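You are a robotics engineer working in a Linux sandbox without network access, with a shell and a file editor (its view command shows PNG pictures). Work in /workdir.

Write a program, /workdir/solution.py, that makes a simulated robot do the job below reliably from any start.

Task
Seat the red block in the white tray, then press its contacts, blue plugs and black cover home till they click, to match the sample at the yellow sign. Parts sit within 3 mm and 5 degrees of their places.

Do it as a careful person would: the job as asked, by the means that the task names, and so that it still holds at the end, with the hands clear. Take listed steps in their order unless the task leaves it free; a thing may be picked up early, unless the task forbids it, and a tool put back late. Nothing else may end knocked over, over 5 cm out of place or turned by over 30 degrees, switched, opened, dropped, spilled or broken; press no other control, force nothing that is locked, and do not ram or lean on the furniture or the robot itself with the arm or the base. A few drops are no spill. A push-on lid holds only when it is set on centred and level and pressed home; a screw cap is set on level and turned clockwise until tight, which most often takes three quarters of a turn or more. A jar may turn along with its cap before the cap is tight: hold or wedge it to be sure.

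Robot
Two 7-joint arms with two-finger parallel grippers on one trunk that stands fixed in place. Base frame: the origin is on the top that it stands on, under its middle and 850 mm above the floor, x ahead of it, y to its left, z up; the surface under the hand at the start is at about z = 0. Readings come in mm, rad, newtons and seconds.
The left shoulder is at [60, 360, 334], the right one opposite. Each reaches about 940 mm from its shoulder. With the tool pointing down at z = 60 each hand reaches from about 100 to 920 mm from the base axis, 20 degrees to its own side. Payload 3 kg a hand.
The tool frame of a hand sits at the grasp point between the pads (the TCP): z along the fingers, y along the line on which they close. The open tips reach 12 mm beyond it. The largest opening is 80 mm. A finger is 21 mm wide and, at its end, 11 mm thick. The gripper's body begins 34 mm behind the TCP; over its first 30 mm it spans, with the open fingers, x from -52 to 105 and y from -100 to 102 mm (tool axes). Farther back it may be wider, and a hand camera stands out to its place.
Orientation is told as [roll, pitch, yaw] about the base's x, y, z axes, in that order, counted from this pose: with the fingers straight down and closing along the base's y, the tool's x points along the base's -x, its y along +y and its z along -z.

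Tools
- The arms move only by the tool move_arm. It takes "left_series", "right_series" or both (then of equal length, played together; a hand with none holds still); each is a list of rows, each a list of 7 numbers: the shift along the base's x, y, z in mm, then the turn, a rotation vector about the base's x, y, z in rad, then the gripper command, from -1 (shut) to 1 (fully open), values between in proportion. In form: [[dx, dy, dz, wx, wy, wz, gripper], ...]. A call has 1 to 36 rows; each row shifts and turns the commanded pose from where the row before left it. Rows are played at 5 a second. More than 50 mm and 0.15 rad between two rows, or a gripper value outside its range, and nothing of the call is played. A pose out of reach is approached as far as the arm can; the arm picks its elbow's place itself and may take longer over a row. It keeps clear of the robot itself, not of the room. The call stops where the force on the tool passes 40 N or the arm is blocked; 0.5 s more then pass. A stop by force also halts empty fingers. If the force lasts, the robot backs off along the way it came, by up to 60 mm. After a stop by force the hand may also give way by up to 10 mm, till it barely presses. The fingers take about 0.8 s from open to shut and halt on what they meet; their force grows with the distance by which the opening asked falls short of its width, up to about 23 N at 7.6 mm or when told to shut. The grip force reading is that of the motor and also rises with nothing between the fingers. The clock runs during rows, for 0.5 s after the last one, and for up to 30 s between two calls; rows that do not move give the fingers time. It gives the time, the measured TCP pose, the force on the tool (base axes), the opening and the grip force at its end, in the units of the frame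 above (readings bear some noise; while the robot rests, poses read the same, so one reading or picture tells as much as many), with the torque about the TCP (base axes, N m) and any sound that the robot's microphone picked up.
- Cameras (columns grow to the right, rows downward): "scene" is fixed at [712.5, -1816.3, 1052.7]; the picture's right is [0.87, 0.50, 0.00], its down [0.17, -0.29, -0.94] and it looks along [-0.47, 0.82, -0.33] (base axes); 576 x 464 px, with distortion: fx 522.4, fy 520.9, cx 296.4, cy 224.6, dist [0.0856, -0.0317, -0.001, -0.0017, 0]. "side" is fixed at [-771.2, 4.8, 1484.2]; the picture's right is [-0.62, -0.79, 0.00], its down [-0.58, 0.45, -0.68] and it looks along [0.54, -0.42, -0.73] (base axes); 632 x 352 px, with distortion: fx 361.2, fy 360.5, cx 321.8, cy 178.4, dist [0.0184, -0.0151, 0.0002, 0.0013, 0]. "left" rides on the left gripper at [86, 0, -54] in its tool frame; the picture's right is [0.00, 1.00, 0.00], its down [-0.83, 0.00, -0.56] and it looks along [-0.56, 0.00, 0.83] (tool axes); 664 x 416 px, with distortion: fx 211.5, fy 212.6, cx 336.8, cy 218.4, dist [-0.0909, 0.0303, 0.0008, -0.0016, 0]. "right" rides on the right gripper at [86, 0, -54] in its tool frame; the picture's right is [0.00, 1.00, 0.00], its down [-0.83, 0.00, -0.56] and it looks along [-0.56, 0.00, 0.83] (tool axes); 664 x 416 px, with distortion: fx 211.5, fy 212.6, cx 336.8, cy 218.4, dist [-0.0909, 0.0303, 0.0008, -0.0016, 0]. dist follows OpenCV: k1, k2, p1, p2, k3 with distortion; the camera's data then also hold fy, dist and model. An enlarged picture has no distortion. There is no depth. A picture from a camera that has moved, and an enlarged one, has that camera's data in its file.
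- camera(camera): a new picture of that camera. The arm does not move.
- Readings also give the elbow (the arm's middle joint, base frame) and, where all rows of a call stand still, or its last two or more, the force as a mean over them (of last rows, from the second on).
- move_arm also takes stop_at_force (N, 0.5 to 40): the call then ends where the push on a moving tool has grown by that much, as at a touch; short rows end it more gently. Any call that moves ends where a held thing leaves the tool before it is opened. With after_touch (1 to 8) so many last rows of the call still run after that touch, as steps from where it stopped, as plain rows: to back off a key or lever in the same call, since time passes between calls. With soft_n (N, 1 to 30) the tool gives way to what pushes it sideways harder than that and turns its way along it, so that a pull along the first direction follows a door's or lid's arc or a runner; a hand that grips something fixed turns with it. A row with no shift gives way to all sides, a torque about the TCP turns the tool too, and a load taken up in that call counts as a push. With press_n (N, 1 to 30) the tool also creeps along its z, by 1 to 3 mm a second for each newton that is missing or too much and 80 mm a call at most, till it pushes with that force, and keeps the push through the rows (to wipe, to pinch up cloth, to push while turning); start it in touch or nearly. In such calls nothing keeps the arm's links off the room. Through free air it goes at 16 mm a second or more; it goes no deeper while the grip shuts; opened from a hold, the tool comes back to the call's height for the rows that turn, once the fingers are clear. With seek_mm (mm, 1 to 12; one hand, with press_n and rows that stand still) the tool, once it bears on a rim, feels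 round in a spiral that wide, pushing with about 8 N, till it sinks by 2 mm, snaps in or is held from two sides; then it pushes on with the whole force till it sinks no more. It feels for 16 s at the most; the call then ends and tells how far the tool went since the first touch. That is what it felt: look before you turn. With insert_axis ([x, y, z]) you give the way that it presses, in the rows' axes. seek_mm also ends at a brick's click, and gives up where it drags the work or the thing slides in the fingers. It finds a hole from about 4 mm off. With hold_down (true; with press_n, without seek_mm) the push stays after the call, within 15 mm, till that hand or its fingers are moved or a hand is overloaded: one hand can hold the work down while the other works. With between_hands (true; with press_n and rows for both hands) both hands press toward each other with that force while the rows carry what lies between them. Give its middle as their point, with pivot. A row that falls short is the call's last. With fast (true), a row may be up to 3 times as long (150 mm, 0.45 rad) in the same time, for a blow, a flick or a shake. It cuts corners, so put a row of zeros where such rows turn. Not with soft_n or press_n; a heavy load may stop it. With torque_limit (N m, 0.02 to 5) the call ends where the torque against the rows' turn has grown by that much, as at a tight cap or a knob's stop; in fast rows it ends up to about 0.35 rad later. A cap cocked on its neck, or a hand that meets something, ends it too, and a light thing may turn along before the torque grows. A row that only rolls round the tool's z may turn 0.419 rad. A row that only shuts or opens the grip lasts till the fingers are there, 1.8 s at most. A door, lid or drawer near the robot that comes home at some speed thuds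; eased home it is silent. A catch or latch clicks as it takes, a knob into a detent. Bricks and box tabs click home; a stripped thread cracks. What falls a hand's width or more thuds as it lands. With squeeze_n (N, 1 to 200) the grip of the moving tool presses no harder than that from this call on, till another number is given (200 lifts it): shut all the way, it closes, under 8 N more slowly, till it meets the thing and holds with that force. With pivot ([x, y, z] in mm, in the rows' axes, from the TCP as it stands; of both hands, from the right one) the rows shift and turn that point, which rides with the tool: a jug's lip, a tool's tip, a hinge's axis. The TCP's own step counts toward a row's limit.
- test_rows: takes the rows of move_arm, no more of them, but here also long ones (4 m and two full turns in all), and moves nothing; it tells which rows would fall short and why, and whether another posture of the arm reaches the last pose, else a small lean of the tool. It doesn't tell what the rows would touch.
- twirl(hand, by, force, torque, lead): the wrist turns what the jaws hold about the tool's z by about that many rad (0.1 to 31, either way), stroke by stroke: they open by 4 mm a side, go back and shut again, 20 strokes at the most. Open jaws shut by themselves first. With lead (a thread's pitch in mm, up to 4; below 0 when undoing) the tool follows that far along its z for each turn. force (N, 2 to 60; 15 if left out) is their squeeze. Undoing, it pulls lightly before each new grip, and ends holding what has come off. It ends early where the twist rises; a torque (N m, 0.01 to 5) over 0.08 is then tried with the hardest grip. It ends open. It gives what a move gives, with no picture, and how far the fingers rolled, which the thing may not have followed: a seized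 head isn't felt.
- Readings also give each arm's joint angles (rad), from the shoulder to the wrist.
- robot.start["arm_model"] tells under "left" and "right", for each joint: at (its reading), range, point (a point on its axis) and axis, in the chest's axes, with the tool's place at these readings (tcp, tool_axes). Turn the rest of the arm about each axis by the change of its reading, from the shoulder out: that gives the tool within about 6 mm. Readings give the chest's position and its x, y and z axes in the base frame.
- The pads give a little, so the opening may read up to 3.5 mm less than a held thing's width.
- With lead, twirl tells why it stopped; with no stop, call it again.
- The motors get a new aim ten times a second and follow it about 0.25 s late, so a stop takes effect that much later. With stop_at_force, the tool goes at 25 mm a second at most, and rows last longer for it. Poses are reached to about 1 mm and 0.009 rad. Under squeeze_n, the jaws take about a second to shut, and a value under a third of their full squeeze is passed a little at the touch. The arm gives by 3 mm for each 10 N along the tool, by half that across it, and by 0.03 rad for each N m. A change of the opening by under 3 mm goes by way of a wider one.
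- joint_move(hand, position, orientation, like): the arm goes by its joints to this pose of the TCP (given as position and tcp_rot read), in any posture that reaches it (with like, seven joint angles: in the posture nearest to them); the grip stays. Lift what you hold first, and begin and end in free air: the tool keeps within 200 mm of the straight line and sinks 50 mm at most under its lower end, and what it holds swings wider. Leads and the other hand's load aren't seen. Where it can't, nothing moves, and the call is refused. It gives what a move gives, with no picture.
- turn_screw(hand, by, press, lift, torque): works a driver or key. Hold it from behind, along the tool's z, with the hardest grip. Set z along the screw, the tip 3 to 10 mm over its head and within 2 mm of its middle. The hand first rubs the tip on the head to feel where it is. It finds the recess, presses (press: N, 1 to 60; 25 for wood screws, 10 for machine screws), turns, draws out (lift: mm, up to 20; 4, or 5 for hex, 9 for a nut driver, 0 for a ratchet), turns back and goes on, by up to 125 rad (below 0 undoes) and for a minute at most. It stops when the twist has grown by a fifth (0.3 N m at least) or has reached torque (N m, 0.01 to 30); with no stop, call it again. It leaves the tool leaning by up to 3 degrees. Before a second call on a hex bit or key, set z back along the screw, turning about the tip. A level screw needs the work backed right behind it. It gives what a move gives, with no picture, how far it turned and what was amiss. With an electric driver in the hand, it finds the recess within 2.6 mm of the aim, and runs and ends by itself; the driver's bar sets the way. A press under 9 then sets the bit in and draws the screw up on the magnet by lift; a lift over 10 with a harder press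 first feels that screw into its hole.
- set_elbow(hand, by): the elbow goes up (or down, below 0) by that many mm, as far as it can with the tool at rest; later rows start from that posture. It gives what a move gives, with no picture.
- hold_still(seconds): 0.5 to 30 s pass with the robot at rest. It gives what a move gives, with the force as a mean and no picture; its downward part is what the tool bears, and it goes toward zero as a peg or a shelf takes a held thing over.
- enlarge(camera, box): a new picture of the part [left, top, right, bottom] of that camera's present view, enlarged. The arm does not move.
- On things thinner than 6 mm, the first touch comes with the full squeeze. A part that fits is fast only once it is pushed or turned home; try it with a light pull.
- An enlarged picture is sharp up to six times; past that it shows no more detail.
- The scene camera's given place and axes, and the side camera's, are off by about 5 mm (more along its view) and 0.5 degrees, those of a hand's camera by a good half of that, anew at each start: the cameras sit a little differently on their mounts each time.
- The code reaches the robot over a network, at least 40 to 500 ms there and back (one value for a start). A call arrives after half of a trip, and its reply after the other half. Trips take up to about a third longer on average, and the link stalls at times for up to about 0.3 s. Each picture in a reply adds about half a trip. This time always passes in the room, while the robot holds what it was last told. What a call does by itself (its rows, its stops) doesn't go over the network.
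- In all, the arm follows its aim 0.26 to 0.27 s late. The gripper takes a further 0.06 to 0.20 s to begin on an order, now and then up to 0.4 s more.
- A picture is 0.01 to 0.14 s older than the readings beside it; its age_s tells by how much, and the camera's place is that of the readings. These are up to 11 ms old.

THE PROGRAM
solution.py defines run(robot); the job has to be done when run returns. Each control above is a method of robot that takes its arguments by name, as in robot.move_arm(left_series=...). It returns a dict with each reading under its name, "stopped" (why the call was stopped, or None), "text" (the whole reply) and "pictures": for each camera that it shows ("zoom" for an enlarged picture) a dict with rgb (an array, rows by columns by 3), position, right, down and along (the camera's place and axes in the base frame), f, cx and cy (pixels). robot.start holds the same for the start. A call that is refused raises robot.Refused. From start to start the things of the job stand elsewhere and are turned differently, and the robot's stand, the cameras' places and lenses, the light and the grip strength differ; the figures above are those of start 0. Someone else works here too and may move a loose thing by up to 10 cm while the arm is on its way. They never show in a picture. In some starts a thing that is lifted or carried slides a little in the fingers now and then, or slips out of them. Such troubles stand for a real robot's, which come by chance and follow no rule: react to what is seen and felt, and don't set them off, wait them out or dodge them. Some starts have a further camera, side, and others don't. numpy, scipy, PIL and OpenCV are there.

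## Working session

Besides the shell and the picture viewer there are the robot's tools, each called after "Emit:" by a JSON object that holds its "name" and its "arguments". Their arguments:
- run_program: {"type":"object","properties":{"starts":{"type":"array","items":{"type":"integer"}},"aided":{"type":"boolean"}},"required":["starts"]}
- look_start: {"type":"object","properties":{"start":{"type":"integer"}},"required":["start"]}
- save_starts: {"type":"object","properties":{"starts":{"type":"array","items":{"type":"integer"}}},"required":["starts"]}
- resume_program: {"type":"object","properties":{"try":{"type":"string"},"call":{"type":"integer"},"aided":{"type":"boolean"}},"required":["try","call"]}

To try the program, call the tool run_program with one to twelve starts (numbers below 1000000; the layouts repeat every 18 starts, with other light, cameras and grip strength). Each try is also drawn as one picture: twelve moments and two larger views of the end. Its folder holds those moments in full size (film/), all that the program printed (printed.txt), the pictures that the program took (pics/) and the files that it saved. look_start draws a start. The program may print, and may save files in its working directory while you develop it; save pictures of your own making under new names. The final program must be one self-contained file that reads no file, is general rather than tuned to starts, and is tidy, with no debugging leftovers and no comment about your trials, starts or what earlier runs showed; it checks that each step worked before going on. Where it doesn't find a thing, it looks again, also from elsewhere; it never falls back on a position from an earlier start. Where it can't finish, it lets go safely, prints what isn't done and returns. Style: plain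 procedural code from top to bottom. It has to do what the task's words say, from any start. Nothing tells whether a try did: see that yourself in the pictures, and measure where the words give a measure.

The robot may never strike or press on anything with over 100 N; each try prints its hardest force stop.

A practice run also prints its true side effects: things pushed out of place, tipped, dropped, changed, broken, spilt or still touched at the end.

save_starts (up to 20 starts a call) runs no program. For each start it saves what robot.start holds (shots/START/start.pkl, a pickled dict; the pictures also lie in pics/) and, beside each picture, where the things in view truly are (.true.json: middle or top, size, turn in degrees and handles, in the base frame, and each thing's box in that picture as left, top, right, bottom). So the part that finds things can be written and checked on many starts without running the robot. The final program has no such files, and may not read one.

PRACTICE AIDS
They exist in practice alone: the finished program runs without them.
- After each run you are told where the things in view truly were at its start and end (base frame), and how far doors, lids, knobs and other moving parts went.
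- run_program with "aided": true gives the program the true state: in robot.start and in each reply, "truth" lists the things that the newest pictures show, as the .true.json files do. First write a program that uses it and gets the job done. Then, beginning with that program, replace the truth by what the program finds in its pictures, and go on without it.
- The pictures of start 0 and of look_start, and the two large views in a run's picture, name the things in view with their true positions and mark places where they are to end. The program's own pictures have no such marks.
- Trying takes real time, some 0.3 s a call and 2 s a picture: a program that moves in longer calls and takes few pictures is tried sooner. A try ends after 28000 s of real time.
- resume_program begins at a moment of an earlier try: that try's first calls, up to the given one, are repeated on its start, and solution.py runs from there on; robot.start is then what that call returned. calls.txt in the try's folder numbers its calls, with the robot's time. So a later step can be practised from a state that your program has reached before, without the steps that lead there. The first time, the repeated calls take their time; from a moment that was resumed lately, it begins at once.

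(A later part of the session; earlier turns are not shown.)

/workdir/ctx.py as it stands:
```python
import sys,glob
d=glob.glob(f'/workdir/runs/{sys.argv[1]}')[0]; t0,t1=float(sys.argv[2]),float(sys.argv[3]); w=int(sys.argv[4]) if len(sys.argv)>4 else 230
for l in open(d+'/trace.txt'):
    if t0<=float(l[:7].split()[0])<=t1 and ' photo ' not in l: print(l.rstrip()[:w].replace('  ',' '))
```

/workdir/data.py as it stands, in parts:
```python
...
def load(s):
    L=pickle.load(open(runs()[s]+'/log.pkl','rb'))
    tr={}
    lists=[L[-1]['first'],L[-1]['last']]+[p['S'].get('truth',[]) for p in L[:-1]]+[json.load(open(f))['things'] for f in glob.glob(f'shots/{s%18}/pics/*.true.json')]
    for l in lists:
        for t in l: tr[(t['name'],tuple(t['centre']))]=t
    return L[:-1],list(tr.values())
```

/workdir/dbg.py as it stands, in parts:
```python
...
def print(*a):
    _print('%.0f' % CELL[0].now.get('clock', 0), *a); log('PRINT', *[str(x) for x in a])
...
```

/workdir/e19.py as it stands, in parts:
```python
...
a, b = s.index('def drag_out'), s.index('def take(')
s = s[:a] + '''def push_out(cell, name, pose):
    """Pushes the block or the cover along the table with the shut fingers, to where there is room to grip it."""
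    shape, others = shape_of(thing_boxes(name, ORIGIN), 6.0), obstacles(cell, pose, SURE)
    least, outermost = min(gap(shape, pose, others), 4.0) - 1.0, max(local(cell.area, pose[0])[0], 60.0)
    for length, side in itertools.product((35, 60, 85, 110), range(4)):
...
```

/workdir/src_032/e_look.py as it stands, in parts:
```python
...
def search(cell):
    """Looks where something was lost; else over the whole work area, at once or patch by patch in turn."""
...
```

Emit:
{"name": "run_program", "arguments": {"starts": [371,418,429,401,402,403,404,405,406,407,408,409], "aided": true}}

```text
start 371: the program ran to its end; ended at 505 s after 332 calls; force stops 0; side effects: none; picture: runs/032_start371/film.png
truly, at the start (base frame, mm): white tray middle [432.0, 63.0, 12.0], turned -64.0 degrees; red block middle [575.0, -137.0, 12.0], turned -102.0 degrees; silver contact middle [507.0, -75.0, 21.0], turned -33.0 degrees; gold contact middle [262.0, 12.0, 21.0], turned -150.0 degrees; silver contact middle [310.0, -60.0, 21.0], turned -79.0 degrees; blue plug middle [339.0, 40.0, 19.0], turned -127.0 degrees; blue plug middle [299.0, 198.0, 19.0], turned 34.0 degrees; silver contact middle [391.0, -59.0, 25.0], turned 135.0 degrees; silver contact middle [532.0, -5.0, 21.0], turned -55.0 degrees; gold contact middle [243.0, -103.0, 21.0], turned -80.0 degrees; black cover middle [345.0, 148.0, 10.0], turned -136.0 degrees; hopper lid middle [539.0, -470.0, 140.0], turned to -0.0 degrees (shut 0.0, open 112.0); contact rack middle [357.0, -25.0, 10.0], turned 135.0 degrees; backlight button middle [653.0, -455.0, 34.0], slid to -0.0 (shut 0.0, open 4.0); straight pin middle [434.0, -581.0, 110.0], turned -177.0 degrees; straight pin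 middle [434.0, -584.0, 110.0], turned -180.0 degrees
truly, at the end (base frame, mm): white tray middle [432.0, 63.0, 12.0], turned -64.0 degrees; red block middle [432.0, 64.0, 27.0], turned -64.0 degrees; silver contact middle [405.0, 92.0, 44.0], turned -57.0 degrees; gold contact middle [460.0, 35.0, 44.0], turned -94.0 degrees; silver contact middle [438.0, 80.0, 44.0], turned -149.0 degrees; blue plug middle [427.0, 103.0, 42.0], turned -97.0 degrees; blue plug middle [438.0, 24.0, 42.0], turned 30.0 degrees; silver contact middle [449.0, 58.0, 44.0], turned 178.0 degrees; silver contact middle [427.0, 47.0, 44.0], turned -61.0 degrees; gold contact middle [416.0, 69.0, 44.0], turned -19.0 degrees; black cover middle [432.0, 64.0, 40.0], turned -64.0 degrees; hopper lid middle [539.0, -470.0, 140.0], turned to -0.0 degrees (shut 0.0, open 112.0); backlight button middle [653.0, -455.0, 34.0], slid to -0.0 (shut 0.0, open 4.0)
truly, parts that move: hopper lid turns from 0 (shut) to 112 (open) degrees: -0 at the start, -0 to -0 on the way, -0 at the end; backlight button slides from 0 (shut) to 4 (open) mm: -0 at the start, -0 to -0 on the way, -0 at the end
150 silver pin 1: it slipped out of the fingers
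505 Done.
real 1143 cpu 126 pics 75 clicks 9

start 418: the program ran to its end; ended at 486 s after 295 calls; force stops 0; side effects: none; picture: runs/032_start418/film.png
truly, at the start (base frame, mm): white tray middle [350.0, -232.0, 12.0], turned 167.0 degrees; red block middle [346.0, -447.0, 12.0], turned 77.0 degrees; silver contact middle [250.0, -343.0, 21.0], turned -62.0 degrees; silver contact middle [394.0, -351.0, 21.0], turned -26.0 degrees; blue plug middle [194.0, -92.0, 19.0], turned 66.0 degrees; blue plug middle [170.0, -12.0, 19.0], turned -164.0 degrees; silver contact middle [176.0, -261.0, 21.0], turned 126.0 degrees; silver contact middle [183.0, -163.0, 6.0], turned -94.0 degrees; gold contact middle [267.0, -115.0, 21.0], turned 86.0 degrees; black cover middle [362.0, -63.0, 10.0], turned 27.0 degrees; backlight button middle [140.0, -683.0, 34.0], slid to -0.0 (shut 0.0, open 4.0); hopper lid middle [49.0, -613.0, 140.0], turned to -0.0 degrees (shut 0.0, open 112.0)
truly, at the end (base frame, mm): white tray middle [348.0, -233.0, 12.0], turned 169.0 degrees; red block middle [348.0, -233.0, 27.0], turned 169.0 degrees; silver contact middle [338.0, -218.0, 44.0], turned -87.0 degrees; gold contact middle [362.0, -223.0, 44.0], turned -46.0 degrees; silver contact middle [333.0, -243.0, 44.0], turned -5.0 degrees; blue plug middle [313.0, -213.0, 42.0], turned -167.0 degrees; blue plug middle [382.0, -253.0, 42.0], turned 125.0 degrees; silver contact middle [387.0, -228.0, 44.0], turned 144.0 degrees; silver contact middle [358.0, -248.0, 44.0], turned -48.0 degrees; gold contact middle [309.0, -238.0, 44.0], turned 89.0 degrees; black cover middle [348.0, -233.0, 40.0], turned -11.0 degrees; hand press lever middle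 [444.0, 865.0, 278.0], turned to -0.0 degrees (shut 0.0, open 72.0); hand press ram middle [470.0, 820.0, 153.0], slid to 0.0 (shut 0.0, open 22.0)
truly, parts that move: backlight button slides from 0 (shut) to 4 (open) mm: -0 at the start, -0 to -0 on the way, -0 at the end; hopper lid turns from 0 (shut) to 112 (open) degrees: -0 at the start, -0 to -0 on the way, -0 at the end; hand press ram slides from 0 (shut) to 22 (open) mm: 0 at the start, 0 to 0 on the way, 0 at the end; steel stud slides from 0 (shut) to 6 (open) mm: 0 at the start, 0 to 0 on the way, 0 at the end; hand press lever turns from 0 (shut) to 72 (open) degrees: -0 at the start, -0 to -0 on the way, -0 at the end
486 Done.
real 1074 cpu 109 pics 65 clicks 9

start 429: the program ran to its end; ended at 399 s after 274 calls; force stops 0; side effects: none; picture: runs/032_start429/film.png
truly, at the start (base frame, mm): white tray middle [456.0, 52.0, 12.0], turned 140.0 degrees; red block middle [578.0, -87.0, 12.0], turned -147.0 degrees; silver contact middle [461.0, -178.0, 21.0], turned -90.0 degrees; gold contact middle [289.0, -31.0, 6.0], turned 125.0 degrees; silver contact middle [545.0, -36.0, 21.0], turned 41.0 degrees; blue plug middle [319.0, -58.0, 19.0], turned -55.0 degrees; blue plug middle [225.0, 68.0, 19.0], turned 147.0 degrees; silver contact middle [391.0, -59.0, 25.0], turned 135.0 degrees; silver contact middle [322.0, 98.0, 21.0], turned -61.0 degrees; gold contact middle [483.0, -68.0, 21.0], turned -89.0 degrees; black cover middle [345.0, 172.0, 10.0], turned -59.0 degrees; hopper lid middle [539.0, -470.0, 140.0], turned to -0.0 degrees (shut 0.0, open 112.0); backlight button middle [653.0, -455.0, 34.0], slid to -0.0 (shut 0.0, open 4.0); contact rack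 middle [357.0, -25.0, 10.0], turned 135.0 degrees; bent pin middle [419.0, -556.0, 110.0], turned 45.0 degrees; straight pin middle [451.0, -572.0, 110.0], turned 21.0 degrees
truly, at the end (base frame, mm): white tray middle [456.0, 52.0, 12.0], turned 140.0 degrees; red block middle [456.0, 52.0, 27.0], turned 140.0 degrees; silver contact middle [454.0, 69.0, 44.0], turned -71.0 degrees; gold contact middle [419.0, 66.0, 44.0], turned 85.0 degrees; silver contact middle [493.0, 37.0, 44.0], turned 63.0 degrees; blue plug middle [435.0, 85.0, 42.0], turned -79.0 degrees; blue plug middle [477.0, 18.0, 42.0], turned 136.0 degrees; silver contact middle [457.0, 34.0, 44.0], turned 64.0 degrees; silver contact middle [438.0, 50.0, 44.0], turned -87.0 degrees; gold contact middle [474.0, 53.0, 44.0], turned 5.0 degrees; black cover middle [456.0, 52.0, 40.0], turned -40.0 degrees; hopper lid middle [539.0, -470.0, 140.0], turned to -0.0 degrees (shut 0.0, open 112.0); backlight button middle [653.0, -455.0, 34.0], slid to -0.0 (shut 0.0, open 4.0)
truly, parts that move: hopper lid turns from 0 (shut) to 112 (open) degrees: -0 at the start, -0 to -0 on the way, -0 at the end; backlight button slides from 0 (shut) to 4 (open) mm: -0 at the start, -0 to -0 on the way, -0 at the end
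399 Done.
real 946 cpu 98 pics 63 clicks 9

start 401: the program ran to its end; ended at 414 s after 277 calls; force stops 0; side effects: none; picture: runs/032_start401/film.png
truly, at the start (base frame, mm): white tray middle [465.0, 61.0, 12.0], turned 132.0 degrees; red block middle [574.0, -87.0, 12.0], turned 4.0 degrees; silver contact middle [358.0, -185.0, 21.0], turned 128.0 degrees; gold contact middle [392.0, 32.0, 21.0], turned -87.0 degrees; silver contact middle [438.0, -13.0, 21.0], turned -102.0 degrees; silver contact middle [300.0, -79.0, 21.0], turned 57.0 degrees; silver contact middle [377.0, -134.0, 21.0], turned -173.0 degrees; gold contact middle [357.0, 56.0, 21.0], turned -123.0 degrees; black cover middle [343.0, 138.0, 10.0], turned -124.0 degrees; hopper lid middle [539.0, -470.0, 140.0], turned to -0.0 degrees (shut 0.0, open 112.0); backlight button middle [653.0, -455.0, 34.0], slid to -0.0 (shut 0.0, open 4.0); contact rack middle [357.0, -25.0, 10.0], turned 135.0 degrees
truly, at the end (base frame, mm): white tray middle [465.0, 61.0, 12.0], turned 132.0 degrees; red block middle [465.0, 61.0, 27.0], turned 132.0 degrees; silver contact middle [466.0, 79.0, 44.0], turned 158.0 degrees; gold contact middle [431.0, 81.0, 44.0], turned 0.0 degrees; silver contact middle [500.0, 42.0, 44.0], turned -104.0 degrees; blue plug middle [481.0, 25.0, 42.0], turned 158.0 degrees; blue plug middle [449.0, 97.0, 42.0], turned 70.0 degrees; silver contact middle [464.0, 44.0, 44.0], turned -22.0 degrees; silver contact middle [448.0, 62.0, 44.0], turned -149.0 degrees; gold contact middle [483.0, 60.0, 44.0], turned -50.0 degrees; black cover middle [465.0, 61.0, 40.0], turned -48.0 degrees; hopper lid middle [539.0, -470.0, 140.0],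 turned to -0.0 degrees (shut 0.0, open 112.0); backlight button middle [653.0, -455.0, 34.0], slid to -0.0 (shut 0.0, open 4.0)
truly, parts that move: hopper lid turns from 0 (shut) to 112 (open) degrees: -0 at the start, -0 to -0 on the way, -0 at the end; backlight button slides from 0 (shut) to 4 (open) mm: -0 at the start, -0 to -0 on the way, -0 at the end
387 cover: it did not go over the pins
414 Done.
real 972 cpu 102 pics 62 clicks 9

start 402: the program ran to its end; ended at 386 s after 267 calls; force stops 0; side effects: none; picture: runs/032_start402/film.png
truly, at the start (base frame, mm): white tray middle [434.0, 26.0, 12.0], turned 134.0 degrees; red block middle [558.0, -118.0, 12.0], turned -121.0 degrees; silver contact middle [432.0, -179.0, 21.0], turned -151.0 degrees; silver contact middle [244.0, -97.0, 21.0], turned 31.0 degrees; blue plug middle [232.0, 4.0, 19.0], turned 121.0 degrees; blue plug middle [161.0, 106.0, 19.0], turned 15.0 degrees; silver contact middle [356.0, -174.0, 21.0], turned 145.0 degrees; silver contact middle [516.0, -56.0, 21.0], turned -82.0 degrees; gold contact middle [334.0, -85.0, 21.0], turned 11.0 degrees; black cover middle [338.0, 121.0, 10.0], turned -125.0 degrees; hopper lid middle [539.0, -470.0, 140.0], turned to -0.0 degrees (shut 0.0, open 112.0); backlight button middle [653.0, -455.0, 34.0], slid to -0.0 (shut 0.0, open 4.0); contact rack middle [357.0, -25.0, 10.0], turned 135.0 degrees
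truly, at the end (base frame, mm): white tray middle [434.0, 26.0, 12.0], turned 134.0 degrees; red block middle [434.0, 27.0, 27.0], turned 134.0 degrees; silver contact middle [469.0, 8.0, 44.0], turned -137.0 degrees; gold contact middle [452.0, 26.0, 44.0], turned -87.0 degrees; silver contact middle [434.0, 9.0, 44.0], turned -60.0 degrees; blue plug middle [417.0, 63.0, 42.0], turned 60.0 degrees; blue plug middle [451.0, -9.0, 42.0], turned 13.0 degrees; silver contact middle [416.0, 27.0, 44.0], turned 159.0 degrees; silver contact middle [435.0, 44.0, 44.0], turned -66.0 degrees; gold contact middle [399.0, 45.0, 44.0], turned 99.0 degrees; black cover middle [434.0, 27.0, 40.0], turned -46.0 degrees; hopper lid middle [539.0, -470.0, 140.0], turned to -0.0 degrees (shut 0.0, open 112.0); backlight button middle [653.0, -455.0, 34.0], slid to -0.0 (shut 0.0, open 4.0)
truly, parts that move: hopper lid turns from 0 (shut) to 112 (open) degrees: -0 at the start, -0 to -0 on the way, -0 at the end; backlight button slides from 0 (shut) to 4 (open) mm: -0 at the start, -0 to -0 on the way, -0 at the end
386 Done.
real 977 cpu 108 pics 60 clicks 9

start 403: the program ran to its end; ended at 452 s after 285 calls; force stops 0; side effects: none; picture: runs/032_start403/film.png
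truly, at the start (base frame, mm): white tray middle [524.0, -23.0, 12.0], turned 122.0 degrees; red block middle [635.0, -147.0, 12.0], turned 13.0 degrees; silver contact middle [459.0, -191.0, 21.0], turned -90.0 degrees; gold contact middle [441.0, -60.0, 21.0], turned -73.0 degrees; silver contact middle [483.0, -95.0, 21.0], turned 18.0 degrees; blue plug middle [378.0, 50.0, 19.0], turned -143.0 degrees; silver contact middle [406.0, -139.0, 21.0], turned 75.0 degrees; silver contact middle [284.0, -91.0, 21.0], turned -110.0 degrees; gold contact middle [328.0, -57.0, 21.0], turned 160.0 degrees; black cover middle [355.0, 130.0, 10.0], turned 75.0 degrees; hopper lid middle [574.0, -505.0, 140.0], turned to -0.0 degrees (shut 0.0, open 112.0); contact rack middle [392.0, -60.0, 10.0], turned 135.0 degrees
truly, at the end (base frame, mm): white tray middle [524.0, -23.0, 12.0], turned 122.0 degrees; red block middle [525.0, -23.0, 27.0], turned 122.0 degrees; silver contact middle [555.0, -48.0, 44.0], turned -73.0 degrees; gold contact middle [494.0, 3.0, 44.0], turned 5.0 degrees; silver contact middle [529.0, -5.0, 44.0], turned 33.0 degrees; blue plug middle [534.0, -61.0, 42.0], turned 83.0 degrees; blue plug middle [515.0, 16.0, 42.0], turned 156.0 degrees; silver contact middle [507.0, -19.0, 44.0], turned -164.0 degrees; silver contact middle [521.0, -40.0, 44.0], turned 176.0 degrees; gold contact middle [542.0, -27.0, 44.0], turned -155.0 degrees; black cover middle [525.0, -23.0, 40.0], turned -58.0 degrees; hopper lid middle [574.0, -505.0, 140.0], turned to -0.0 degrees (shut 0.0, open 112.0); backlight button middle [688.0, -490.0, 34.0], slid to -0.0 (shut 0.0, open 4.0)
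truly, parts that move: hopper lid turns from 0 (shut) to 112 (open) degrees: -0 at the start, -0 to -0 on the way, -0 at the end; backlight button slides from 0 (shut) to 4 (open) mm: -0 at the start, -0 to -0 on the way, -0 at the end
125 moving the cover aside: it slipped out of the fingers
452 Done.
real 1052 cpu 122 pics 66 clicks 9

start 404: the program ran to its end; ended at 369 s after 248 calls; force stops 0; side effects: none; picture: runs/032_start404/film.png
truly, at the start (base frame, mm): white tray middle [499.0, 71.0, 12.0], turned 135.0 degrees; red block middle [594.0, -57.0, 12.0], turned -81.0 degrees; silver contact middle [539.0, -159.0, 21.0], turned 14.0 degrees; gold contact middle [330.0, -106.0, 21.0], turned 122.0 degrees; silver contact middle [463.0, -120.0, 21.0], turned -15.0 degrees; blue plug middle [386.0, 120.0, 19.0], turned -151.0 degrees; blue plug middle [324.0, -16.0, 19.0], turned -74.0 degrees; silver contact middle [449.0, 22.0, 21.0], turned 10.0 degrees; silver contact middle [548.0, -118.0, 21.0], turned -48.0 degrees; gold contact middle [355.0, 100.0, 21.0], turned -110.0 degrees; black cover middle [350.0, 222.0, 10.0], turned 123.0 degrees; hopper lid middle [574.0, -434.0, 140.0], turned to -0.0 degrees (shut 0.0, open 112.0); contact rack middle [392.0, 11.0, 10.0], turned 135.0 degrees; backlight button middle [688.0, -420.0, 34.0], slid to -0.0 (shut 0.0, open 4.0); straight pin middle [469.0, -546.0, 110.0], turned -177.0 degrees; straight pin middle [469.0, -549.0, 110.0], turned -180.0 degrees
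truly, at the end (base frame, mm): white tray middle [499.0, 71.0, 12.0], turned 135.0 degrees; red block middle [499.0, 71.0, 27.0], turned 135.0 degrees; silver contact middle [499.0, 89.0, 44.0], turned 44.0 degrees; gold contact middle [517.0, 71.0, 44.0], turned -148.0 degrees; silver contact middle [499.0, 54.0, 44.0], turned -75.0 degrees; blue plug middle [482.0, 107.0, 42.0], turned 164.0 degrees; blue plug middle [517.0, 36.0, 42.0], turned -74.0 degrees; silver contact middle [482.0, 72.0, 44.0], turned 49.0 degrees; silver contact middle [535.0, 54.0, 44.0], turned -32.0 degrees; gold contact middle [464.0, 89.0, 44.0], turned -4.0 degrees; black cover middle [499.0, 71.0, 40.0], turned 135.0 degrees; hopper lid middle [574.0, -434.0, 140.0], turned to -0.0 degrees (shut 0.0, open 112.0); backlight button middle [688.0, -420.0, 34.0], slid to -0.0 (shut 0.0, open 4.0)
truly, parts that move: hopper lid turns from 0 (shut) to 112 (open) degrees: -0 at the start, -0 to -0 on the way, -0 at the end; backlight button slides from 0 (shut) to 4 (open) mm: -0 at the start, -0 to -0 on the way, -0 at the end
369 Done.
real 894 cpu 93 pics 57 clicks 9

start 405: the program ran to its end; ended at 440 s after 247 calls; force stops 0; side effects: none; picture: runs/032_start405/film.png
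truly, at the start (base frame, mm): white tray middle [469.0, 75.0, 12.0], turned 146.0 degrees; red block middle [571.0, -37.0, 12.0], turned -136.0 degrees; silver contact middle [408.0, -139.0, 21.0], turned -84.0 degrees; gold contact middle [382.0, -67.0, 21.0], turned 33.0 degrees; silver contact middle [452.0, -119.0, 21.0], turned 159.0 degrees; blue plug middle [257.0, 38.0, 19.0], turned 78.0 degrees; silver contact middle [406.0, -93.0, 21.0], turned 111.0 degrees; silver contact middle [330.0, -94.0, 21.0], turned 50.0 degrees; gold contact middle [347.0, 123.0, 21.0], turned -62.0 degrees; black cover middle [383.0, 217.0, 10.0], turned -46.0 degrees; hopper lid middle [574.0, -434.0, 140.0], turned to -0.0 degrees (shut 0.0, open 112.0); backlight button middle [688.0, -420.0, 34.0], slid to -0.0 (shut 0.0, open 4.0); straight pin middle [486.0, -536.0, 110.0], turned 21.0 degrees; straight pin middle [474.0, -532.0, 110.0], turned 63.0 degrees; bent pin middle [455.0, -521.0, 110.0], turned 45.0 degrees; contact rack middle [392.0, 11.0, 10.0], turned 135.0 degrees
truly, at the end (base frame, mm): white tray middle [469.0, 75.0, 12.0], turned 146.0 degrees; red block middle [469.0, 75.0, 27.0], turned 146.0 degrees; silver contact middle [466.0, 93.0, 44.0], turned -72.0 degrees; gold contact middle [486.0, 79.0, 44.0], turned 149.0 degrees; silver contact middle [452.0, 72.0, 44.0], turned -146.0 degrees; blue plug middle [493.0, 44.0, 42.0], turned 74.0 degrees; blue plug middle [445.0, 107.0, 42.0], turned -64.0 degrees; silver contact middle [507.0, 65.0, 44.0], turned 121.0 degrees; silver contact middle [472.0, 58.0, 44.0], turned -15.0 degrees; gold contact middle [431.0, 86.0, 44.0], turned -36.0 degrees; black cover middle [469.0, 75.0, 40.0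], turned -34.0 degrees; hopper lid middle [574.0, -434.0, 140.0], turned to -0.0 degrees (shut 0.0, open 112.0); backlight button middle [688.0, -420.0, 34.0], slid to -0.0 (shut 0.0, open 4.0)
truly, parts that move: hopper lid turns from 0 (shut) to 112 (open) degrees: -0 at the start, -0 to -0 on the way, -0 at the end; backlight button slides from 0 (shut) to 4 (open) mm: -0 at the start, -0 to -0 on the way, -0 at the end
439 Done.
real 937 cpu 93 pics 57 clicks 9

start 406: the program ran to its end; ended at 393 s after 258 calls; force stops 0; side effects: none; picture: runs/032_start406/film.png
truly, at the start (base frame, mm): white tray middle [486.0, 23.0, 12.0], turned -143.0 degrees; red block middle [578.0, -119.0, 12.0], turned 100.0 degrees; silver contact middle [425.0, -163.0, 21.0], turned 67.0 degrees; gold contact middle [346.0, -13.0, 25.0], turned 135.0 degrees; silver contact middle [414.0, -81.0, 25.0], turned 135.0 degrees; blue plug middle [213.0, 66.0, 19.0], turned -165.0 degrees; blue plug middle [407.0, 55.0, 19.0], turned 84.0 degrees; silver contact middle [328.0, -112.0, 21.0], turned 160.0 degrees; silver contact middle [308.0, -50.0, 21.0], turned 41.0 degrees; gold contact middle [435.0, 79.0, 21.0], turned -137.0 degrees; black cover middle [363.0, 144.0, 10.0], turned -126.0 degrees; hopper lid middle [539.0, -470.0, 140.0], turned to -0.0 degrees (shut 0.0, open 112.0); backlight button middle [653.0, -455.0, 34.0], slid to -0.0 (shut 0.0, open 4.0); contact rack middle [357.0, -25.0, 10.0], turned 135.0 degrees
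truly, at the end (base frame, mm): white tray middle [486.0, 22.0, 12.0], turned -143.0 degrees; red block middle [486.0, 23.0, 27.0], turned -143.0 degrees; silver contact middle [509.0, 55.0, 44.0], turned 78.0 degrees; gold contact middle [489.0, 40.0, 44.0], turned 142.0 degrees; silver contact middle [484.0, 6.0, 44.0], turned 143.0 degrees; blue plug middle [524.0, 36.0, 42.0], turned -144.0 degrees; blue plug middle [449.0, 10.0, 42.0], turned 75.0 degrees; silver contact middle [504.0, 21.0, 44.0], turned -89.0 degrees; silver contact middle [469.0, 25.0, 44.0], turned 17.0 degrees; gold contact middle [464.0, -10.0, 44.0], turned 140.0 degrees; black cover middle [486.0, 23.0, 40.0], turned -143.0 degrees; hopper lid middle [539.0, -470.0, 140.0], turned to -0.0 degrees (shut 0.0, open 112.0); backlight button middle [653.0, -455.0, 34.0], slid to -0.0 (shut 0.0, open 4.0)
truly, parts that move: hopper lid turns from 0 (shut) to 112 (open) degrees: -0 at the start, -0 to -0 on the way, -0 at the end; backlight button slides from 0 (shut) to 4 (open) mm: -0 at the start, -0 to -0 on the way, -0 at the end
393 Done.
real 965 cpu 103 pics 57 clicks 9

start 407: the program ran to its end; ended at 461 s after 262 calls; force stops 0; side effects: none; picture: runs/032_start407/film.png
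truly, at the start (base frame, mm): white tray middle [432.0, 63.0, 12.0], turned -64.0 degrees; red block middle [575.0, -137.0, 12.0], turned -102.0 degrees; silver contact middle [507.0, -75.0, 21.0], turned -33.0 degrees; gold contact middle [262.0, 12.0, 21.0], turned -150.0 degrees; silver contact middle [310.0, -60.0, 21.0], turned -79.0 degrees; blue plug middle [339.0, 40.0, 19.0], turned -127.0 degrees; blue plug middle [299.0, 198.0, 19.0], turned 34.0 degrees; silver contact middle [391.0, -59.0, 25.0], turned 135.0 degrees; silver contact middle [532.0, -5.0, 21.0], turned -55.0 degrees; gold contact middle [243.0, -103.0, 21.0], turned -80.0 degrees; black cover middle [345.0, 148.0, 10.0], turned -136.0 degrees; contact rack middle [357.0, -25.0, 10.0], turned 135.0 degrees; hopper lid middle [539.0, -470.0, 140.0], turned to -0.0 degrees (shut 0.0, open 112.0); backlight button middle [653.0, -455.0, 34.0], slid to -0.0 (shut 0.0, open 4.0)
truly, at the end (base frame, mm): white tray middle [432.0, 63.0, 12.0], turned -64.0 degrees; red block middle [432.0, 63.0, 27.0], turned -64.0 degrees; silver contact middle [438.0, 79.0, 44.0], turned -97.0 degrees; gold contact middle [415.0, 68.0, 44.0], turned -109.0 degrees; silver contact middle [426.0, 46.0, 44.0], turned -85.0 degrees; blue plug middle [427.0, 102.0, 42.0], turned -99.0 degrees; blue plug middle [437.0, 24.0, 42.0], turned 29.0 degrees; silver contact middle [404.0, 91.0, 44.0], turned 146.0 degrees; silver contact middle [449.0, 57.0, 44.0], turned -14.0 degrees; gold contact middle [460.0, 35.0, 44.0], turned -84.0 degrees; black cover middle [432.0, 63.0, 40.0], turned -64.0 degrees; hopper lid middle [539.0, -470.0, 140.0], turned to -0.0 degrees (shut 0.0, open 112.0); backlight button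 middle [653.0, -455.0, 34.0], slid to -0.0 (shut 0.0, open 4.0)
truly, parts that move: hopper lid turns from 0 (shut) to 112 (open) degrees: -0 at the start, -0 to -0 on the way, -0 at the end; backlight button slides from 0 (shut) to 4 (open) mm: -0 at the start, -0 to -0 on the way, -0 at the end
460 Done.
real 998 cpu 103 pics 60 clicks 9

start 408: the program ran to its end; ended at 372 s after 254 calls; force stops 0; side effects: none; picture: runs/032_start408/film.png
truly, at the start (base frame, mm): white tray middle [467.0, 36.0, 12.0], turned 139.0 degrees; red block middle [542.0, -104.0, 12.0], turned -125.0 degrees; silver contact middle [383.0, -191.0, 21.0], turned 150.0 degrees; gold contact middle [309.0, -36.0, 21.0], turned -2.0 degrees; silver contact middle [437.0, -36.0, 21.0], turned 76.0 degrees; silver contact middle [463.0, -64.0, 21.0], turned -175.0 degrees; silver contact middle [346.0, -102.0, 21.0], turned -75.0 degrees; black cover middle [337.0, 160.0, 10.0], turned -166.0 degrees; hopper lid middle [539.0, -470.0, 140.0], turned to -0.0 degrees (shut 0.0, open 112.0); backlight button middle [653.0, -455.0, 34.0], slid to -0.0 (shut 0.0, open 4.0)
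truly, at the end (base frame, mm): white tray middle [467.0, 36.0, 12.0], turned 139.0 degrees; red block middle [467.0, 37.0, 27.0], turned 139.0 degrees; silver contact middle [503.0, 22.0, 44.0], turned -160.0 degrees; gold contact middle [430.0, 52.0, 44.0], turned 77.0 degrees; silver contact middle [468.0, 19.0, 44.0], turned 37.0 degrees; blue plug middle [487.0, 3.0, 42.0], turned -67.0 degrees; blue plug middle [447.0, 70.0, 42.0], turned -66.0 degrees; silver contact middle [466.0, 54.0, 44.0], turned -170.0 degrees; silver contact middle [449.0, 35.0, 44.0], turned -25.0 degrees; gold contact middle [485.0, 38.0, 44.0], turned -147.0 degrees; black cover middle [467.0, 37.0, 40.0], turned 139.0 degrees; hopper lid middle [539.0, -470.0, 140.0], turned to -0.0 degrees (shut 0.0, open 112.0); backlight button middle [653.0, -455.0, 34.0], slid to -0.0 (shut 0.0, open 4.0)
truly, parts that move: hopper lid turns from 0 (shut) to 112 (open) degrees: -0 at the start, -0 to -0 on the way, -0 at the end; backlight button slides from 0 (shut) to 4 (open) mm: -0 at the start, -0 to -0 on the way, -0 at the end
372 Done.
real 955 cpu 100 pics 57 clicks 9

start 409: the program ran to its end; ended at 358 s after 246 calls; force stops 0; side effects: none; picture: runs/032_start409/film.png
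truly, at the start (base frame, mm): white tray middle [451.0, 45.0, 12.0], turned -38.0 degrees; red block middle [569.0, -141.0, 12.0], turned 70.0 degrees; silver contact middle [519.0, -75.0, 21.0], turned -153.0 degrees; gold contact middle [329.0, -53.0, 21.0], turned 175.0 degrees; silver contact middle [409.0, -48.0, 25.0], turned -152.0 degrees; silver contact middle [396.0, -10.0, 21.0], turned 116.0 degrees; silver contact middle [369.0, -65.0, 25.0], turned -27.0 degrees; gold contact middle [401.0, -133.0, 21.0], turned -14.0 degrees; black cover middle [356.0, 139.0, 10.0], turned -127.0 degrees; hopper lid middle [539.0, -470.0, 140.0], turned to -0.0 degrees (shut 0.0, open 112.0); contact rack middle [357.0, -25.0, 10.0], turned 135.0 degrees; backlight button middle [653.0, -455.0, 34.0], slid to -0.0 (shut 0.0, open 4.0)
truly, at the end (base frame, mm): white tray middle [451.0, 45.0, 12.0], turned -38.0 degrees; red block middle [450.0, 45.0, 27.0], turned -38.0 degrees; silver contact middle [413.0, 59.0, 44.0], turned -133.0 degrees; gold contact middle [487.0, 32.0, 44.0], turned -81.0 degrees; silver contact middle [448.0, 63.0, 44.0], turned 156.0 degrees; blue plug middle [472.0, 12.0, 42.0], turned -26.0 degrees; blue plug middle [428.0, 78.0, 42.0], turned 82.0 degrees; silver contact middle [468.0, 47.0, 44.0], turned 78.0 degrees; silver contact middle [452.0, 28.0, 44.0], turned -22.0 degrees; gold contact middle [433.0, 43.0, 44.0], turned 98.0 degrees; black cover middle [450.0, 45.0, 40.0], turned -38.0 degrees; hopper lid middle [539.0, -470.0, 140.0], turned to -0.0 degrees (shut 0.0, open 112.0); backlight button middle [653.0, -455.0, 34.0], slid to -0.0 (shut 0.0, open 4.0)
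truly, parts that move: hopper lid turns from 0 (shut) to 112 (open) degrees: -0 at the start, -0 to -0 on the way, -0 at the end; backlight button slides from 0 (shut) to 4 (open) mm: -0 at the start, -0 to -0 on the way, -0 at the end
358 Done.
real 849 cpu 94 pics 57 clicks 9
```

```bash
cd /workdir; grep -l leant runs/032*/trace.txt; python3 ctx.py 032_start401 355 414 220 | grep -v noway; grep -h " base \| feel" runs/032_start418/trace.txt | cut -c1-220
```

```text
 356.7  play r 3 <514.0 -73.4 145.6|72.6 -0.1 -0.1> err [-1.4 0.3 0.2] F [-0.6 -0.5 -0.1] w 13.00 e33 [ 177. -247. 616.]
 358.4  play r 3 <630.9 -111.5 142.3|72.7 0.2 0.2> err [ 0.9 -2.2 -3.1] F [ 0.4 0.6 -0.8] w 13.00 e48 [ 237. -230. 574.]
 358.4 best_part [pic53,pic54] cover <574.5 -86.8 -0.6|30.0 0.1 -0.2> 0.86
 358.4 find_pins [pic53,pic54] s[647.3 -31.6  4.2 93.4]:0.19 s[515.9 -85.9 24.2  1.7]:0.12
 368.2  play r 9 <575.1 -85.3 62.0|30.0 -0.0 -0.2> err [0.6 1.3 0. ] F [-1.  0.2 0.8] w 68.00 e72 [ 232. -187. 554.]
 368.2 grasp cover <574.5 -86.8 -0.6|30.0 0.1 -0.2> [right,<574.5 -86.7 16.4|30.0 0.1 -0.2>] 68
 371.0  play r 6 4.0 <574.6 -88.3 15.7|30.0 -0.0 -0.2> err [ 0.3 -1.8 -0.7] F [ 0.3 -0.1 0.4] w 68.00 e75 [ 250. -175. 526.]
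 372.8  play r 1 <574.6 -88.3 15.7|30.0 -0.0 -0.2> err [ 0.2 -1.1 -0.4] F [0.3 0.3 0.2] w 49.60 e75 [ 250. -175. 526.]
 372.8 closed <-0.6 0.0 16.3|0.0 0.1 -0.0> 49.60
 377.4  play r 17 <372.2 8.9 114.5|132.6 -0.3 -0.2> err [-2.1 0.7 0. ] F [ 0.4 -0.2 -1.3] w 49.60 e7 [ 148. -245. 628.]
 377.4 base pic56 <465.0 61.2 14.2|132.4 -0.0 -0.0> 0.80
 379.4  play r 4 <463.4 60.0 103.0|132.6 0.0 -0.2> err [-2. -0.8 -0.5] F [ 0.2 -0.6 -0.8] w 49.60 e20 [ 192. -194. 581.]
 380.3  play r 1 6.0 <465.3 60.4 95.1|132.5 0.0 -0.2> err [-0.1 -0.4 -0.4] F [ 0.3 0.1 -0.8] w 49.60 e18 [ 196. -192. 577.]
 380.3 held <-0.7 -0.1 16.2|0.0 -0.3 -0.0>
 381.6  play r 2 5.0 <465.6 60.6 85.9|132.5 0.0 -0.2> err [ 0.3 -0.1 0.5] F [ 0.7 0.9 -1.3] w 49.60 e21 [ 199. -186. 570.]
 381.6 lower 0.52
 384.4  play r 13 4.0 <466.7 61.4 66.9|132.5 0.2 0.3> err [ 1.4 0.7 11.5] F [-0.6 0.2 0.9] w 49.60 e18 [ 208. -180. 563.] ['stopped in row 11 (right hand): the force on the tool changed by as mu']
 384.4 lower 11.52
 385.9  play r 7 9.0 <466.7 61.5 66.2|132.5 0.1 0.3> err [ 1.4 0.8 14.4] F [-0.3 -0.4 -1. ] w 49.60 e20 [ 206. -180. 563.] ['stopped in row 4 (right hand): the force on the tool changed by as muc']
 385.9 lower 10.82
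 386.7  play r 1 <466.3 61.6 96.9|132.5 0.6 0.1> err [-0.4 0.1 0.7] F [-0.5 0.9 0.1] w 49.60 e16 [ 199. -192. 579.]
 386.7 PRINT cover: it did not go over the pins
 386.7 == seat_cover real 921 cpu 100
 388.8  play r 5 <372.9 7.7 114.3|132.5 0.5 -0.3> err [-1.5 -0.5 -0.1] F [ 0.3 0. -0.8] w 49.60 e6 [ 150. -245. 625.]
 388.8 base pic58 <465.4 61.3 14.2|132.5 -0.0 -0.0> 0.80
 390.7  play r 4 <465.7 61.5 102.7|132.4 0.3 -0.1> err [-0.  0.7 -0.7] F [-0.6 -0.2 -0.1] w 49.60 e18 [ 195. -194. 582.]
 391.7  play r 1 6.0 <466.4 60.8 96.3|132.4 0.3 0.0> err [0.7 0. 0.9] F [-1. -0.2 -0.8] w 49.60 e14 [ 200. -196. 577.]
 391.7 held <-0.7 -0.2 16.2|0.0 -0.3 0.1>
 393.1  play r 2 5.0 <466.1 60.0 85.6|132.4 0.3 -0.1> err [ 0.4 -0.7 0.2] F [-0.2 0.2 -1.3] w 49.60 e16 [ 201. -191. 573.]
 393.1 lower 0.16
 396.5  play r 13 4.0 <466.1 60.4 55.8|132.4 0.3 0.0> err [ 0.4 -0.3 0.4] F [-0.4 -0.1 -0.7] w 49.60 e14 [ 214. -180. 562.]
 396.5 lower 0.36
 397.5  play r 1 <466.0 60.5 56.4|132.4 0.3 0.0> err [ 0.1 -0.1 0.8] F [-0.3 -1.  0.4] w 58.90 e14 [ 214. -180. 562.]
 398.6  play r 1 <465.6 59.2 91.0|132.4 0.3 -0.1> err [-0.3 -1.4 0.1] F [-0.3 -0.1 -1. ] w 58.90 e15 [ 202. -192. 574.]
 400.1  play r 1 <464.6 61.1 85.8|132.4 0.3 0.0> err [-0.8 -0.2 -0.4] F [-0.3 -0.2 0.7] w 37.60 e19 [ 201. -186. 575.]
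 404.5  play r 19 30.0 <466.1 62.3 62.0|132.3 0.1 0.0> err [ 0.7 1. 12.8] F [-7. -7.6 26.4] w 37.60 e15 [ 212. -180. 560.] ['heard: snap']
 404.5 lower 0.79
 405.4  play r 1 <466.4 61.6 84.3|132.4 0.3 0.0> err [ 0.3 -0.7 -12.7] F [-0.7 -0.5 -1.3] w 37.60 e16 [ 204. -188. 573.]
 407.9  play r 5 <423.0 18.0 176.8|132.4 -0.1 0.0> err [-1.7 1.5 2.1] F [-0.1 -0.7 -0.2] w 37.60 e8 [ 146. -260. 631.]
 409.6  play r 3 <514.2 96.3 174.6|132.5 -0.2 0.3> err [ 1. -1.2 -0.1] F [-0.1 0.1 0.3] w 37.60 e15 [ 202. -196. 578.]
 409.6 best_part [pic60,pic61] cover <465.7 61.6 29.5|131.9 -0.0 -0.4> 0.89
  96.7  base pic16 <350.8 -232.2 -0.5|167.4 -0.0 -0.0> 0.94
 121.1  feel ['the right tool went since the first touch: [-3.3, -0.6, -0.5]']
 147.5  base pic23 <348.0 -232.6 14.6|169.4 -0.0 -0.0> 0.77
 201.1  base pic31 <347.6 -232.0 14.6|169.6 0.0 0.0> 0.83
 235.8  base pic35 <348.4 -232.8 14.6|168.7 0.0 0.0> 0.82
 290.6  base pic41 <348.9 -233.2 14.7|168.6 -0.0 0.0> 0.74
 317.7  base pic45 <348.6 -232.4 14.8|169.0 -0.0 0.0> 0.83
 362.9  base pic49 <349.0 -231.6 14.8|169.0 -0.0 0.0> 0.91
 389.0  base pic53 <349.5 -232.0 14.8|168.7 -0.0 0.0> 0.72
 423.6  base pic57 <348.8 -231.8 14.8|168.8 -0.0 0.0> 0.80
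 459.4  base pic61 <348.2 -232.1 14.8|168.8 -0.0 0.0> 0.81
```

```bash
cd /workdir && python3 ctx.py 032_start418 78 135 220 | grep -v noway; for d in runs/032_*; do echo -n "$d feels: "; grep -c " feel" $d/trace.txt; done
```

```text
 78.6  play r 19 <385.0 -491.5 143.5|43.5 -0.4 0.2> err [ 0.7 0.7 -2.2] F [-1.2 -0.2 0.3] w 79.90 e-36 [ 67. -402. 657.]
 82.0  play r 13 <479.2 -397.9 145.7|-46.9 0.2 -0.2> err [-0.3 -0.6 0. ] F [-0.1 0.1 0.1] w 79.90 e-2 [ 138. -369. 651.]
 82.0 best_part [pic13,pic14] block <347.3 -447.0 -0.4|76.9 -0.0 0.0> 0.81
 82.0 find_pins [pic13,pic14] s[ 383.1 -399.2  28.2  1.6]:0.23
 88.2  play r 10 <346.6 -448.8 61.0|-103.2 0.2 0.3> err [-0.7 -1.8 -1. ] F [ 0.7 -0.3 0.5] w 67.80 e13 [ 157. -376. 645.]
 88.2 grasp block <347.3 -447.0 -0.4|76.9 -0.0 0.0> [right,<347.3 -447.0 22.1|-103.1 0.0 -0.0>] 68
 90.7  play r 5 4.0 <346.8 -447.8 22.2|-103.1 0.2 0.3> err [ 0.1 -0.9 0.1] F [-0.6 0. -0.8] w 67.80 e8 [ 218. -400. 619.]
 92.4  play r 1 <346.8 -447.7 22.1|-103.1 0.0 0.0> err [ 0. -0.4 -0.1] F [-0.8 -0.2 0. ] w 49.90 e12 [ 218. -396. 619.]
 92.4 closed <0.7 -0.0 22.3|-180.0 0.3 0.0> 49.90
 96.7  play r 16 <391.5 -160.5 106.2|-12.7 0.5 0.2> err [-0.6 1.6 0.3] F [-0.4 0.3 -1.9] w 49.90 e-0 [ 137. -314. 646.]
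 96.7 base pic16 <350.8 -232.2 -0.5|167.4 -0.0 -0.0> 0.94
 97.9  play r 2 <351.3 -231.9 87.4|-12.5 0.1 -0.1> err [-0.3 0.4 0.5] F [-0.6 0.4 -1.7] w 49.90 e-1 [ 122. -334. 652.]
 97.9 held <0.2 -0.8 21.8|179.9 0.4 0.0>
 100.2  play r 5 5.0 <351.5 -232.1 49.1|-12.4 0.1 -0.2> err [ 0.2 -0.6 -0.3] F [ 0.9 -0.3 -1.6] w 49.90 e11 [ 175. -298. 635.]
 100.2 lower -0.28
 101.5  play r 8 7.0 <352.0 -231.6 45.3|-12.4 0.1 -0.2> err [ 0.7 -0.1 11.7] F [-0.9 -1.1 0.2] w 49.90 e11 [ 175. -298. 631.] ['stopped in row 4 (right hand): the force on the tool changed by as muc']
 101.5 lower 8.92
 102.8  play r 7 9.0 <351.7 -232.2 44.6|-12.5 0.3 0.0> err [ 0.4 -0.7 11.8] F [ 0.2 0.4 -1.5] w 49.90 e11 [ 178. -296. 632.] ['stopped in row 3 (right hand): the force on the tool changed by as muc']
 102.8 lower 8.22
 121.1  play r 2 <347.8 -232.7 36.7|-10.4 0.3 0.1> err [-3.9 -0.5 -7.9] F [ 3.3 -2.4 3. ] w 49.90 e8 [ 188. -295. 626.] ['the right tool went since the first touch: [-3.3, -0.6, -0.5]']
 121.1 feel ['the right tool went since the first touch: [-3.3, -0.6, -0.5]']
 123.1  play r 1 <347.8 -232.7 36.7|-10.5 0.3 0.1> err [0. 0. 0.] F [ 0.7 -0.2 -1.2] w 58.90 e8 [ 188. -295. 626.]
 125.9  play r 5 <351.8 -173.4 162.9|-9.5 0.2 0.0> err [-2.5 0.  1. ] F [0. 0.3 0.6] w 58.90 e-10 [ 63. -370. 658.]
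 127.3  play r 3 <426.2 -115.3 160.3|-9.9 0.4 -0.1> err [ 0.1 0.3 -1.6] F [ 0.7 -0.7 0.1] w 58.90 e2 [ 127. -313. 649.]
 127.3 == clear_cover real 346 cpu 40
 127.3 == seat_pin 0 silver real 347 cpu 41
 130.9  play r 6 <213.8 -129.3 115.0|-2.6 19.8 0.2> err [-1.7 1.2 -0.7] F [-0.6 0.  0.3] w 58.90 e1 [ 70. -342. 661.]
 133.2  play r 7 <294.8 -195.6 113.1|-47.8 20.2 0.1> err [-0.3 -0.2 -2.6] F [ 0.2 -0.9 0. ] w 58.90 e-6 [ 77. -356. 660.]
 133.2 find_pins [pic20,pic21] s[ 175.8 -261.9  21.   0.8]:0.62 s[ 211.6 -262.7  3.6 103.1]:0.11
runs/032_start371 feels: 1
runs/032_start401 feels: 3
runs/032_start402 feels: 0
runs/032_start403 feels: 0
runs/032_start404 feels: 1
runs/032_start405 feels: 0
runs/032_start406 feels: 2
runs/032_start407 feels: 0
runs/032_start408 feels: 0
runs/032_start409 feels: 1
runs/032_start418 feels: 1
runs/032_start429 feels: 0
```

```bash
cd /workdir && python3 - <<'EOF'
import glob,re,numpy as np
rows=[]
for d in sorted(glob.glob('runs/0[23]*')):
    try: L=open(d+'/trace.txt').read().split('\n')
    except: continue
    B=[l for l in L if ' base pic' in l]
    if len(B)<5: continue
    P=np.array([[float(x) for x in re.search(r'<(.*?)>',l)[1].replace('|',' ').split()] for l in B])
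    tray=P[P[:,2]<5]; blk=P[P[:,2]>5]
    if not len(tray) or not len(blk): continue
    a=tray[0]; b=np.median(blk[-3:],axis=0)
    i0=[i for i,l in enumerate(L) if '== seat_block' in l][0]; i1=[i for i,l in enumerate(L) if '== clear_cover' in l or '== seat_pin' in l][0]
    feel=sum(' feel [' in l for l in L[i0:i1]); pf=sum(' feel [' in l for l in L[i1:])
    rows.append((d[5:],np.hypot(*(a-b)[:2]),(b[3]-a[3]+180)%360-180,feel,pf))
print(len(rows), 'block feels', sum(r[3]>0 for r in rows), 'pin feels', sum(r[4] for r in rows))
for r in rows:
    if r[1]>1.6 or abs(r[2])>0.8 or r[3]: print(r[0],'%.1f mm %.1f deg'%r[1:3],r[3:])
EOF
```

```text
72 block feels 15 pin feels 76
021_start0 1.4 mm 1.1 deg (1, 1)
021_start4 1.7 mm 1.2 deg (1, 0)
022_start201 0.6 mm 1.1 deg (0, 1)
022_start202 0.1 mm 0.2 deg (1, 2)
022_start203 4.9 mm 4.2 deg (1, 0)
022_start204 1.1 mm 0.1 deg (1, 2)
022_start206 1.1 mm 0.2 deg (1, 1)
025_start220 0.9 mm -0.9 deg (0, 2)
025_start226 3.0 mm -0.4 deg (1, 5)
025_start230 0.2 mm 1.2 deg (1, 2)
026_start292 0.7 mm -1.0 deg (1, 7)
027_start372 0.9 mm 1.0 deg (0, 4)
027_start373 0.4 mm 0.3 deg (1, 2)
027_start375 1.6 mm 0.0 deg (1, 1)
027_start393 2.8 mm -0.1 deg (0, 3)
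032_start371 1.8 mm -0.1 deg (1, 0)
032_start401 1.3 mm 0.3 deg (1, 2)
032_start406 1.1 mm -0.2 deg (1, 1)
032_start418 2.0 mm 1.4 deg (1, 0)
```

```bash
cd /workdir && python3 - <<'EOF'
import glob,re,pickle,numpy as np
for d in sorted(glob.glob('runs/0[23]*')):
    try: P=pickle.load(open(d+'/pics.pkl','rb'))
    except Exception as e: continue
    if len(P)<40: continue
    seq=[]
    for p in P:
        for x in p['state']['truth'] or []:
            if x['name']=='white tray':
                v=(int(x['centre'][0]),int(x['centre'][1]),int(x['yaw']))
                if not seq or seq[-1][1]!=v: seq.append((p['id'],v,len(p['state']['seated'])))
    if seq and (np.hypot(seq[0][1][0]-seq[-1][1][0],seq[0][1][1]-seq[-1][1][1])>1.5 or abs(seq[0][1][2]-seq[-1][1][2])>1): print(d[5:],seq)
EOF
```

```text
032_start418 [(0, (350, -232, 167), 0), (18, (348, -233, 169), 0)]
```

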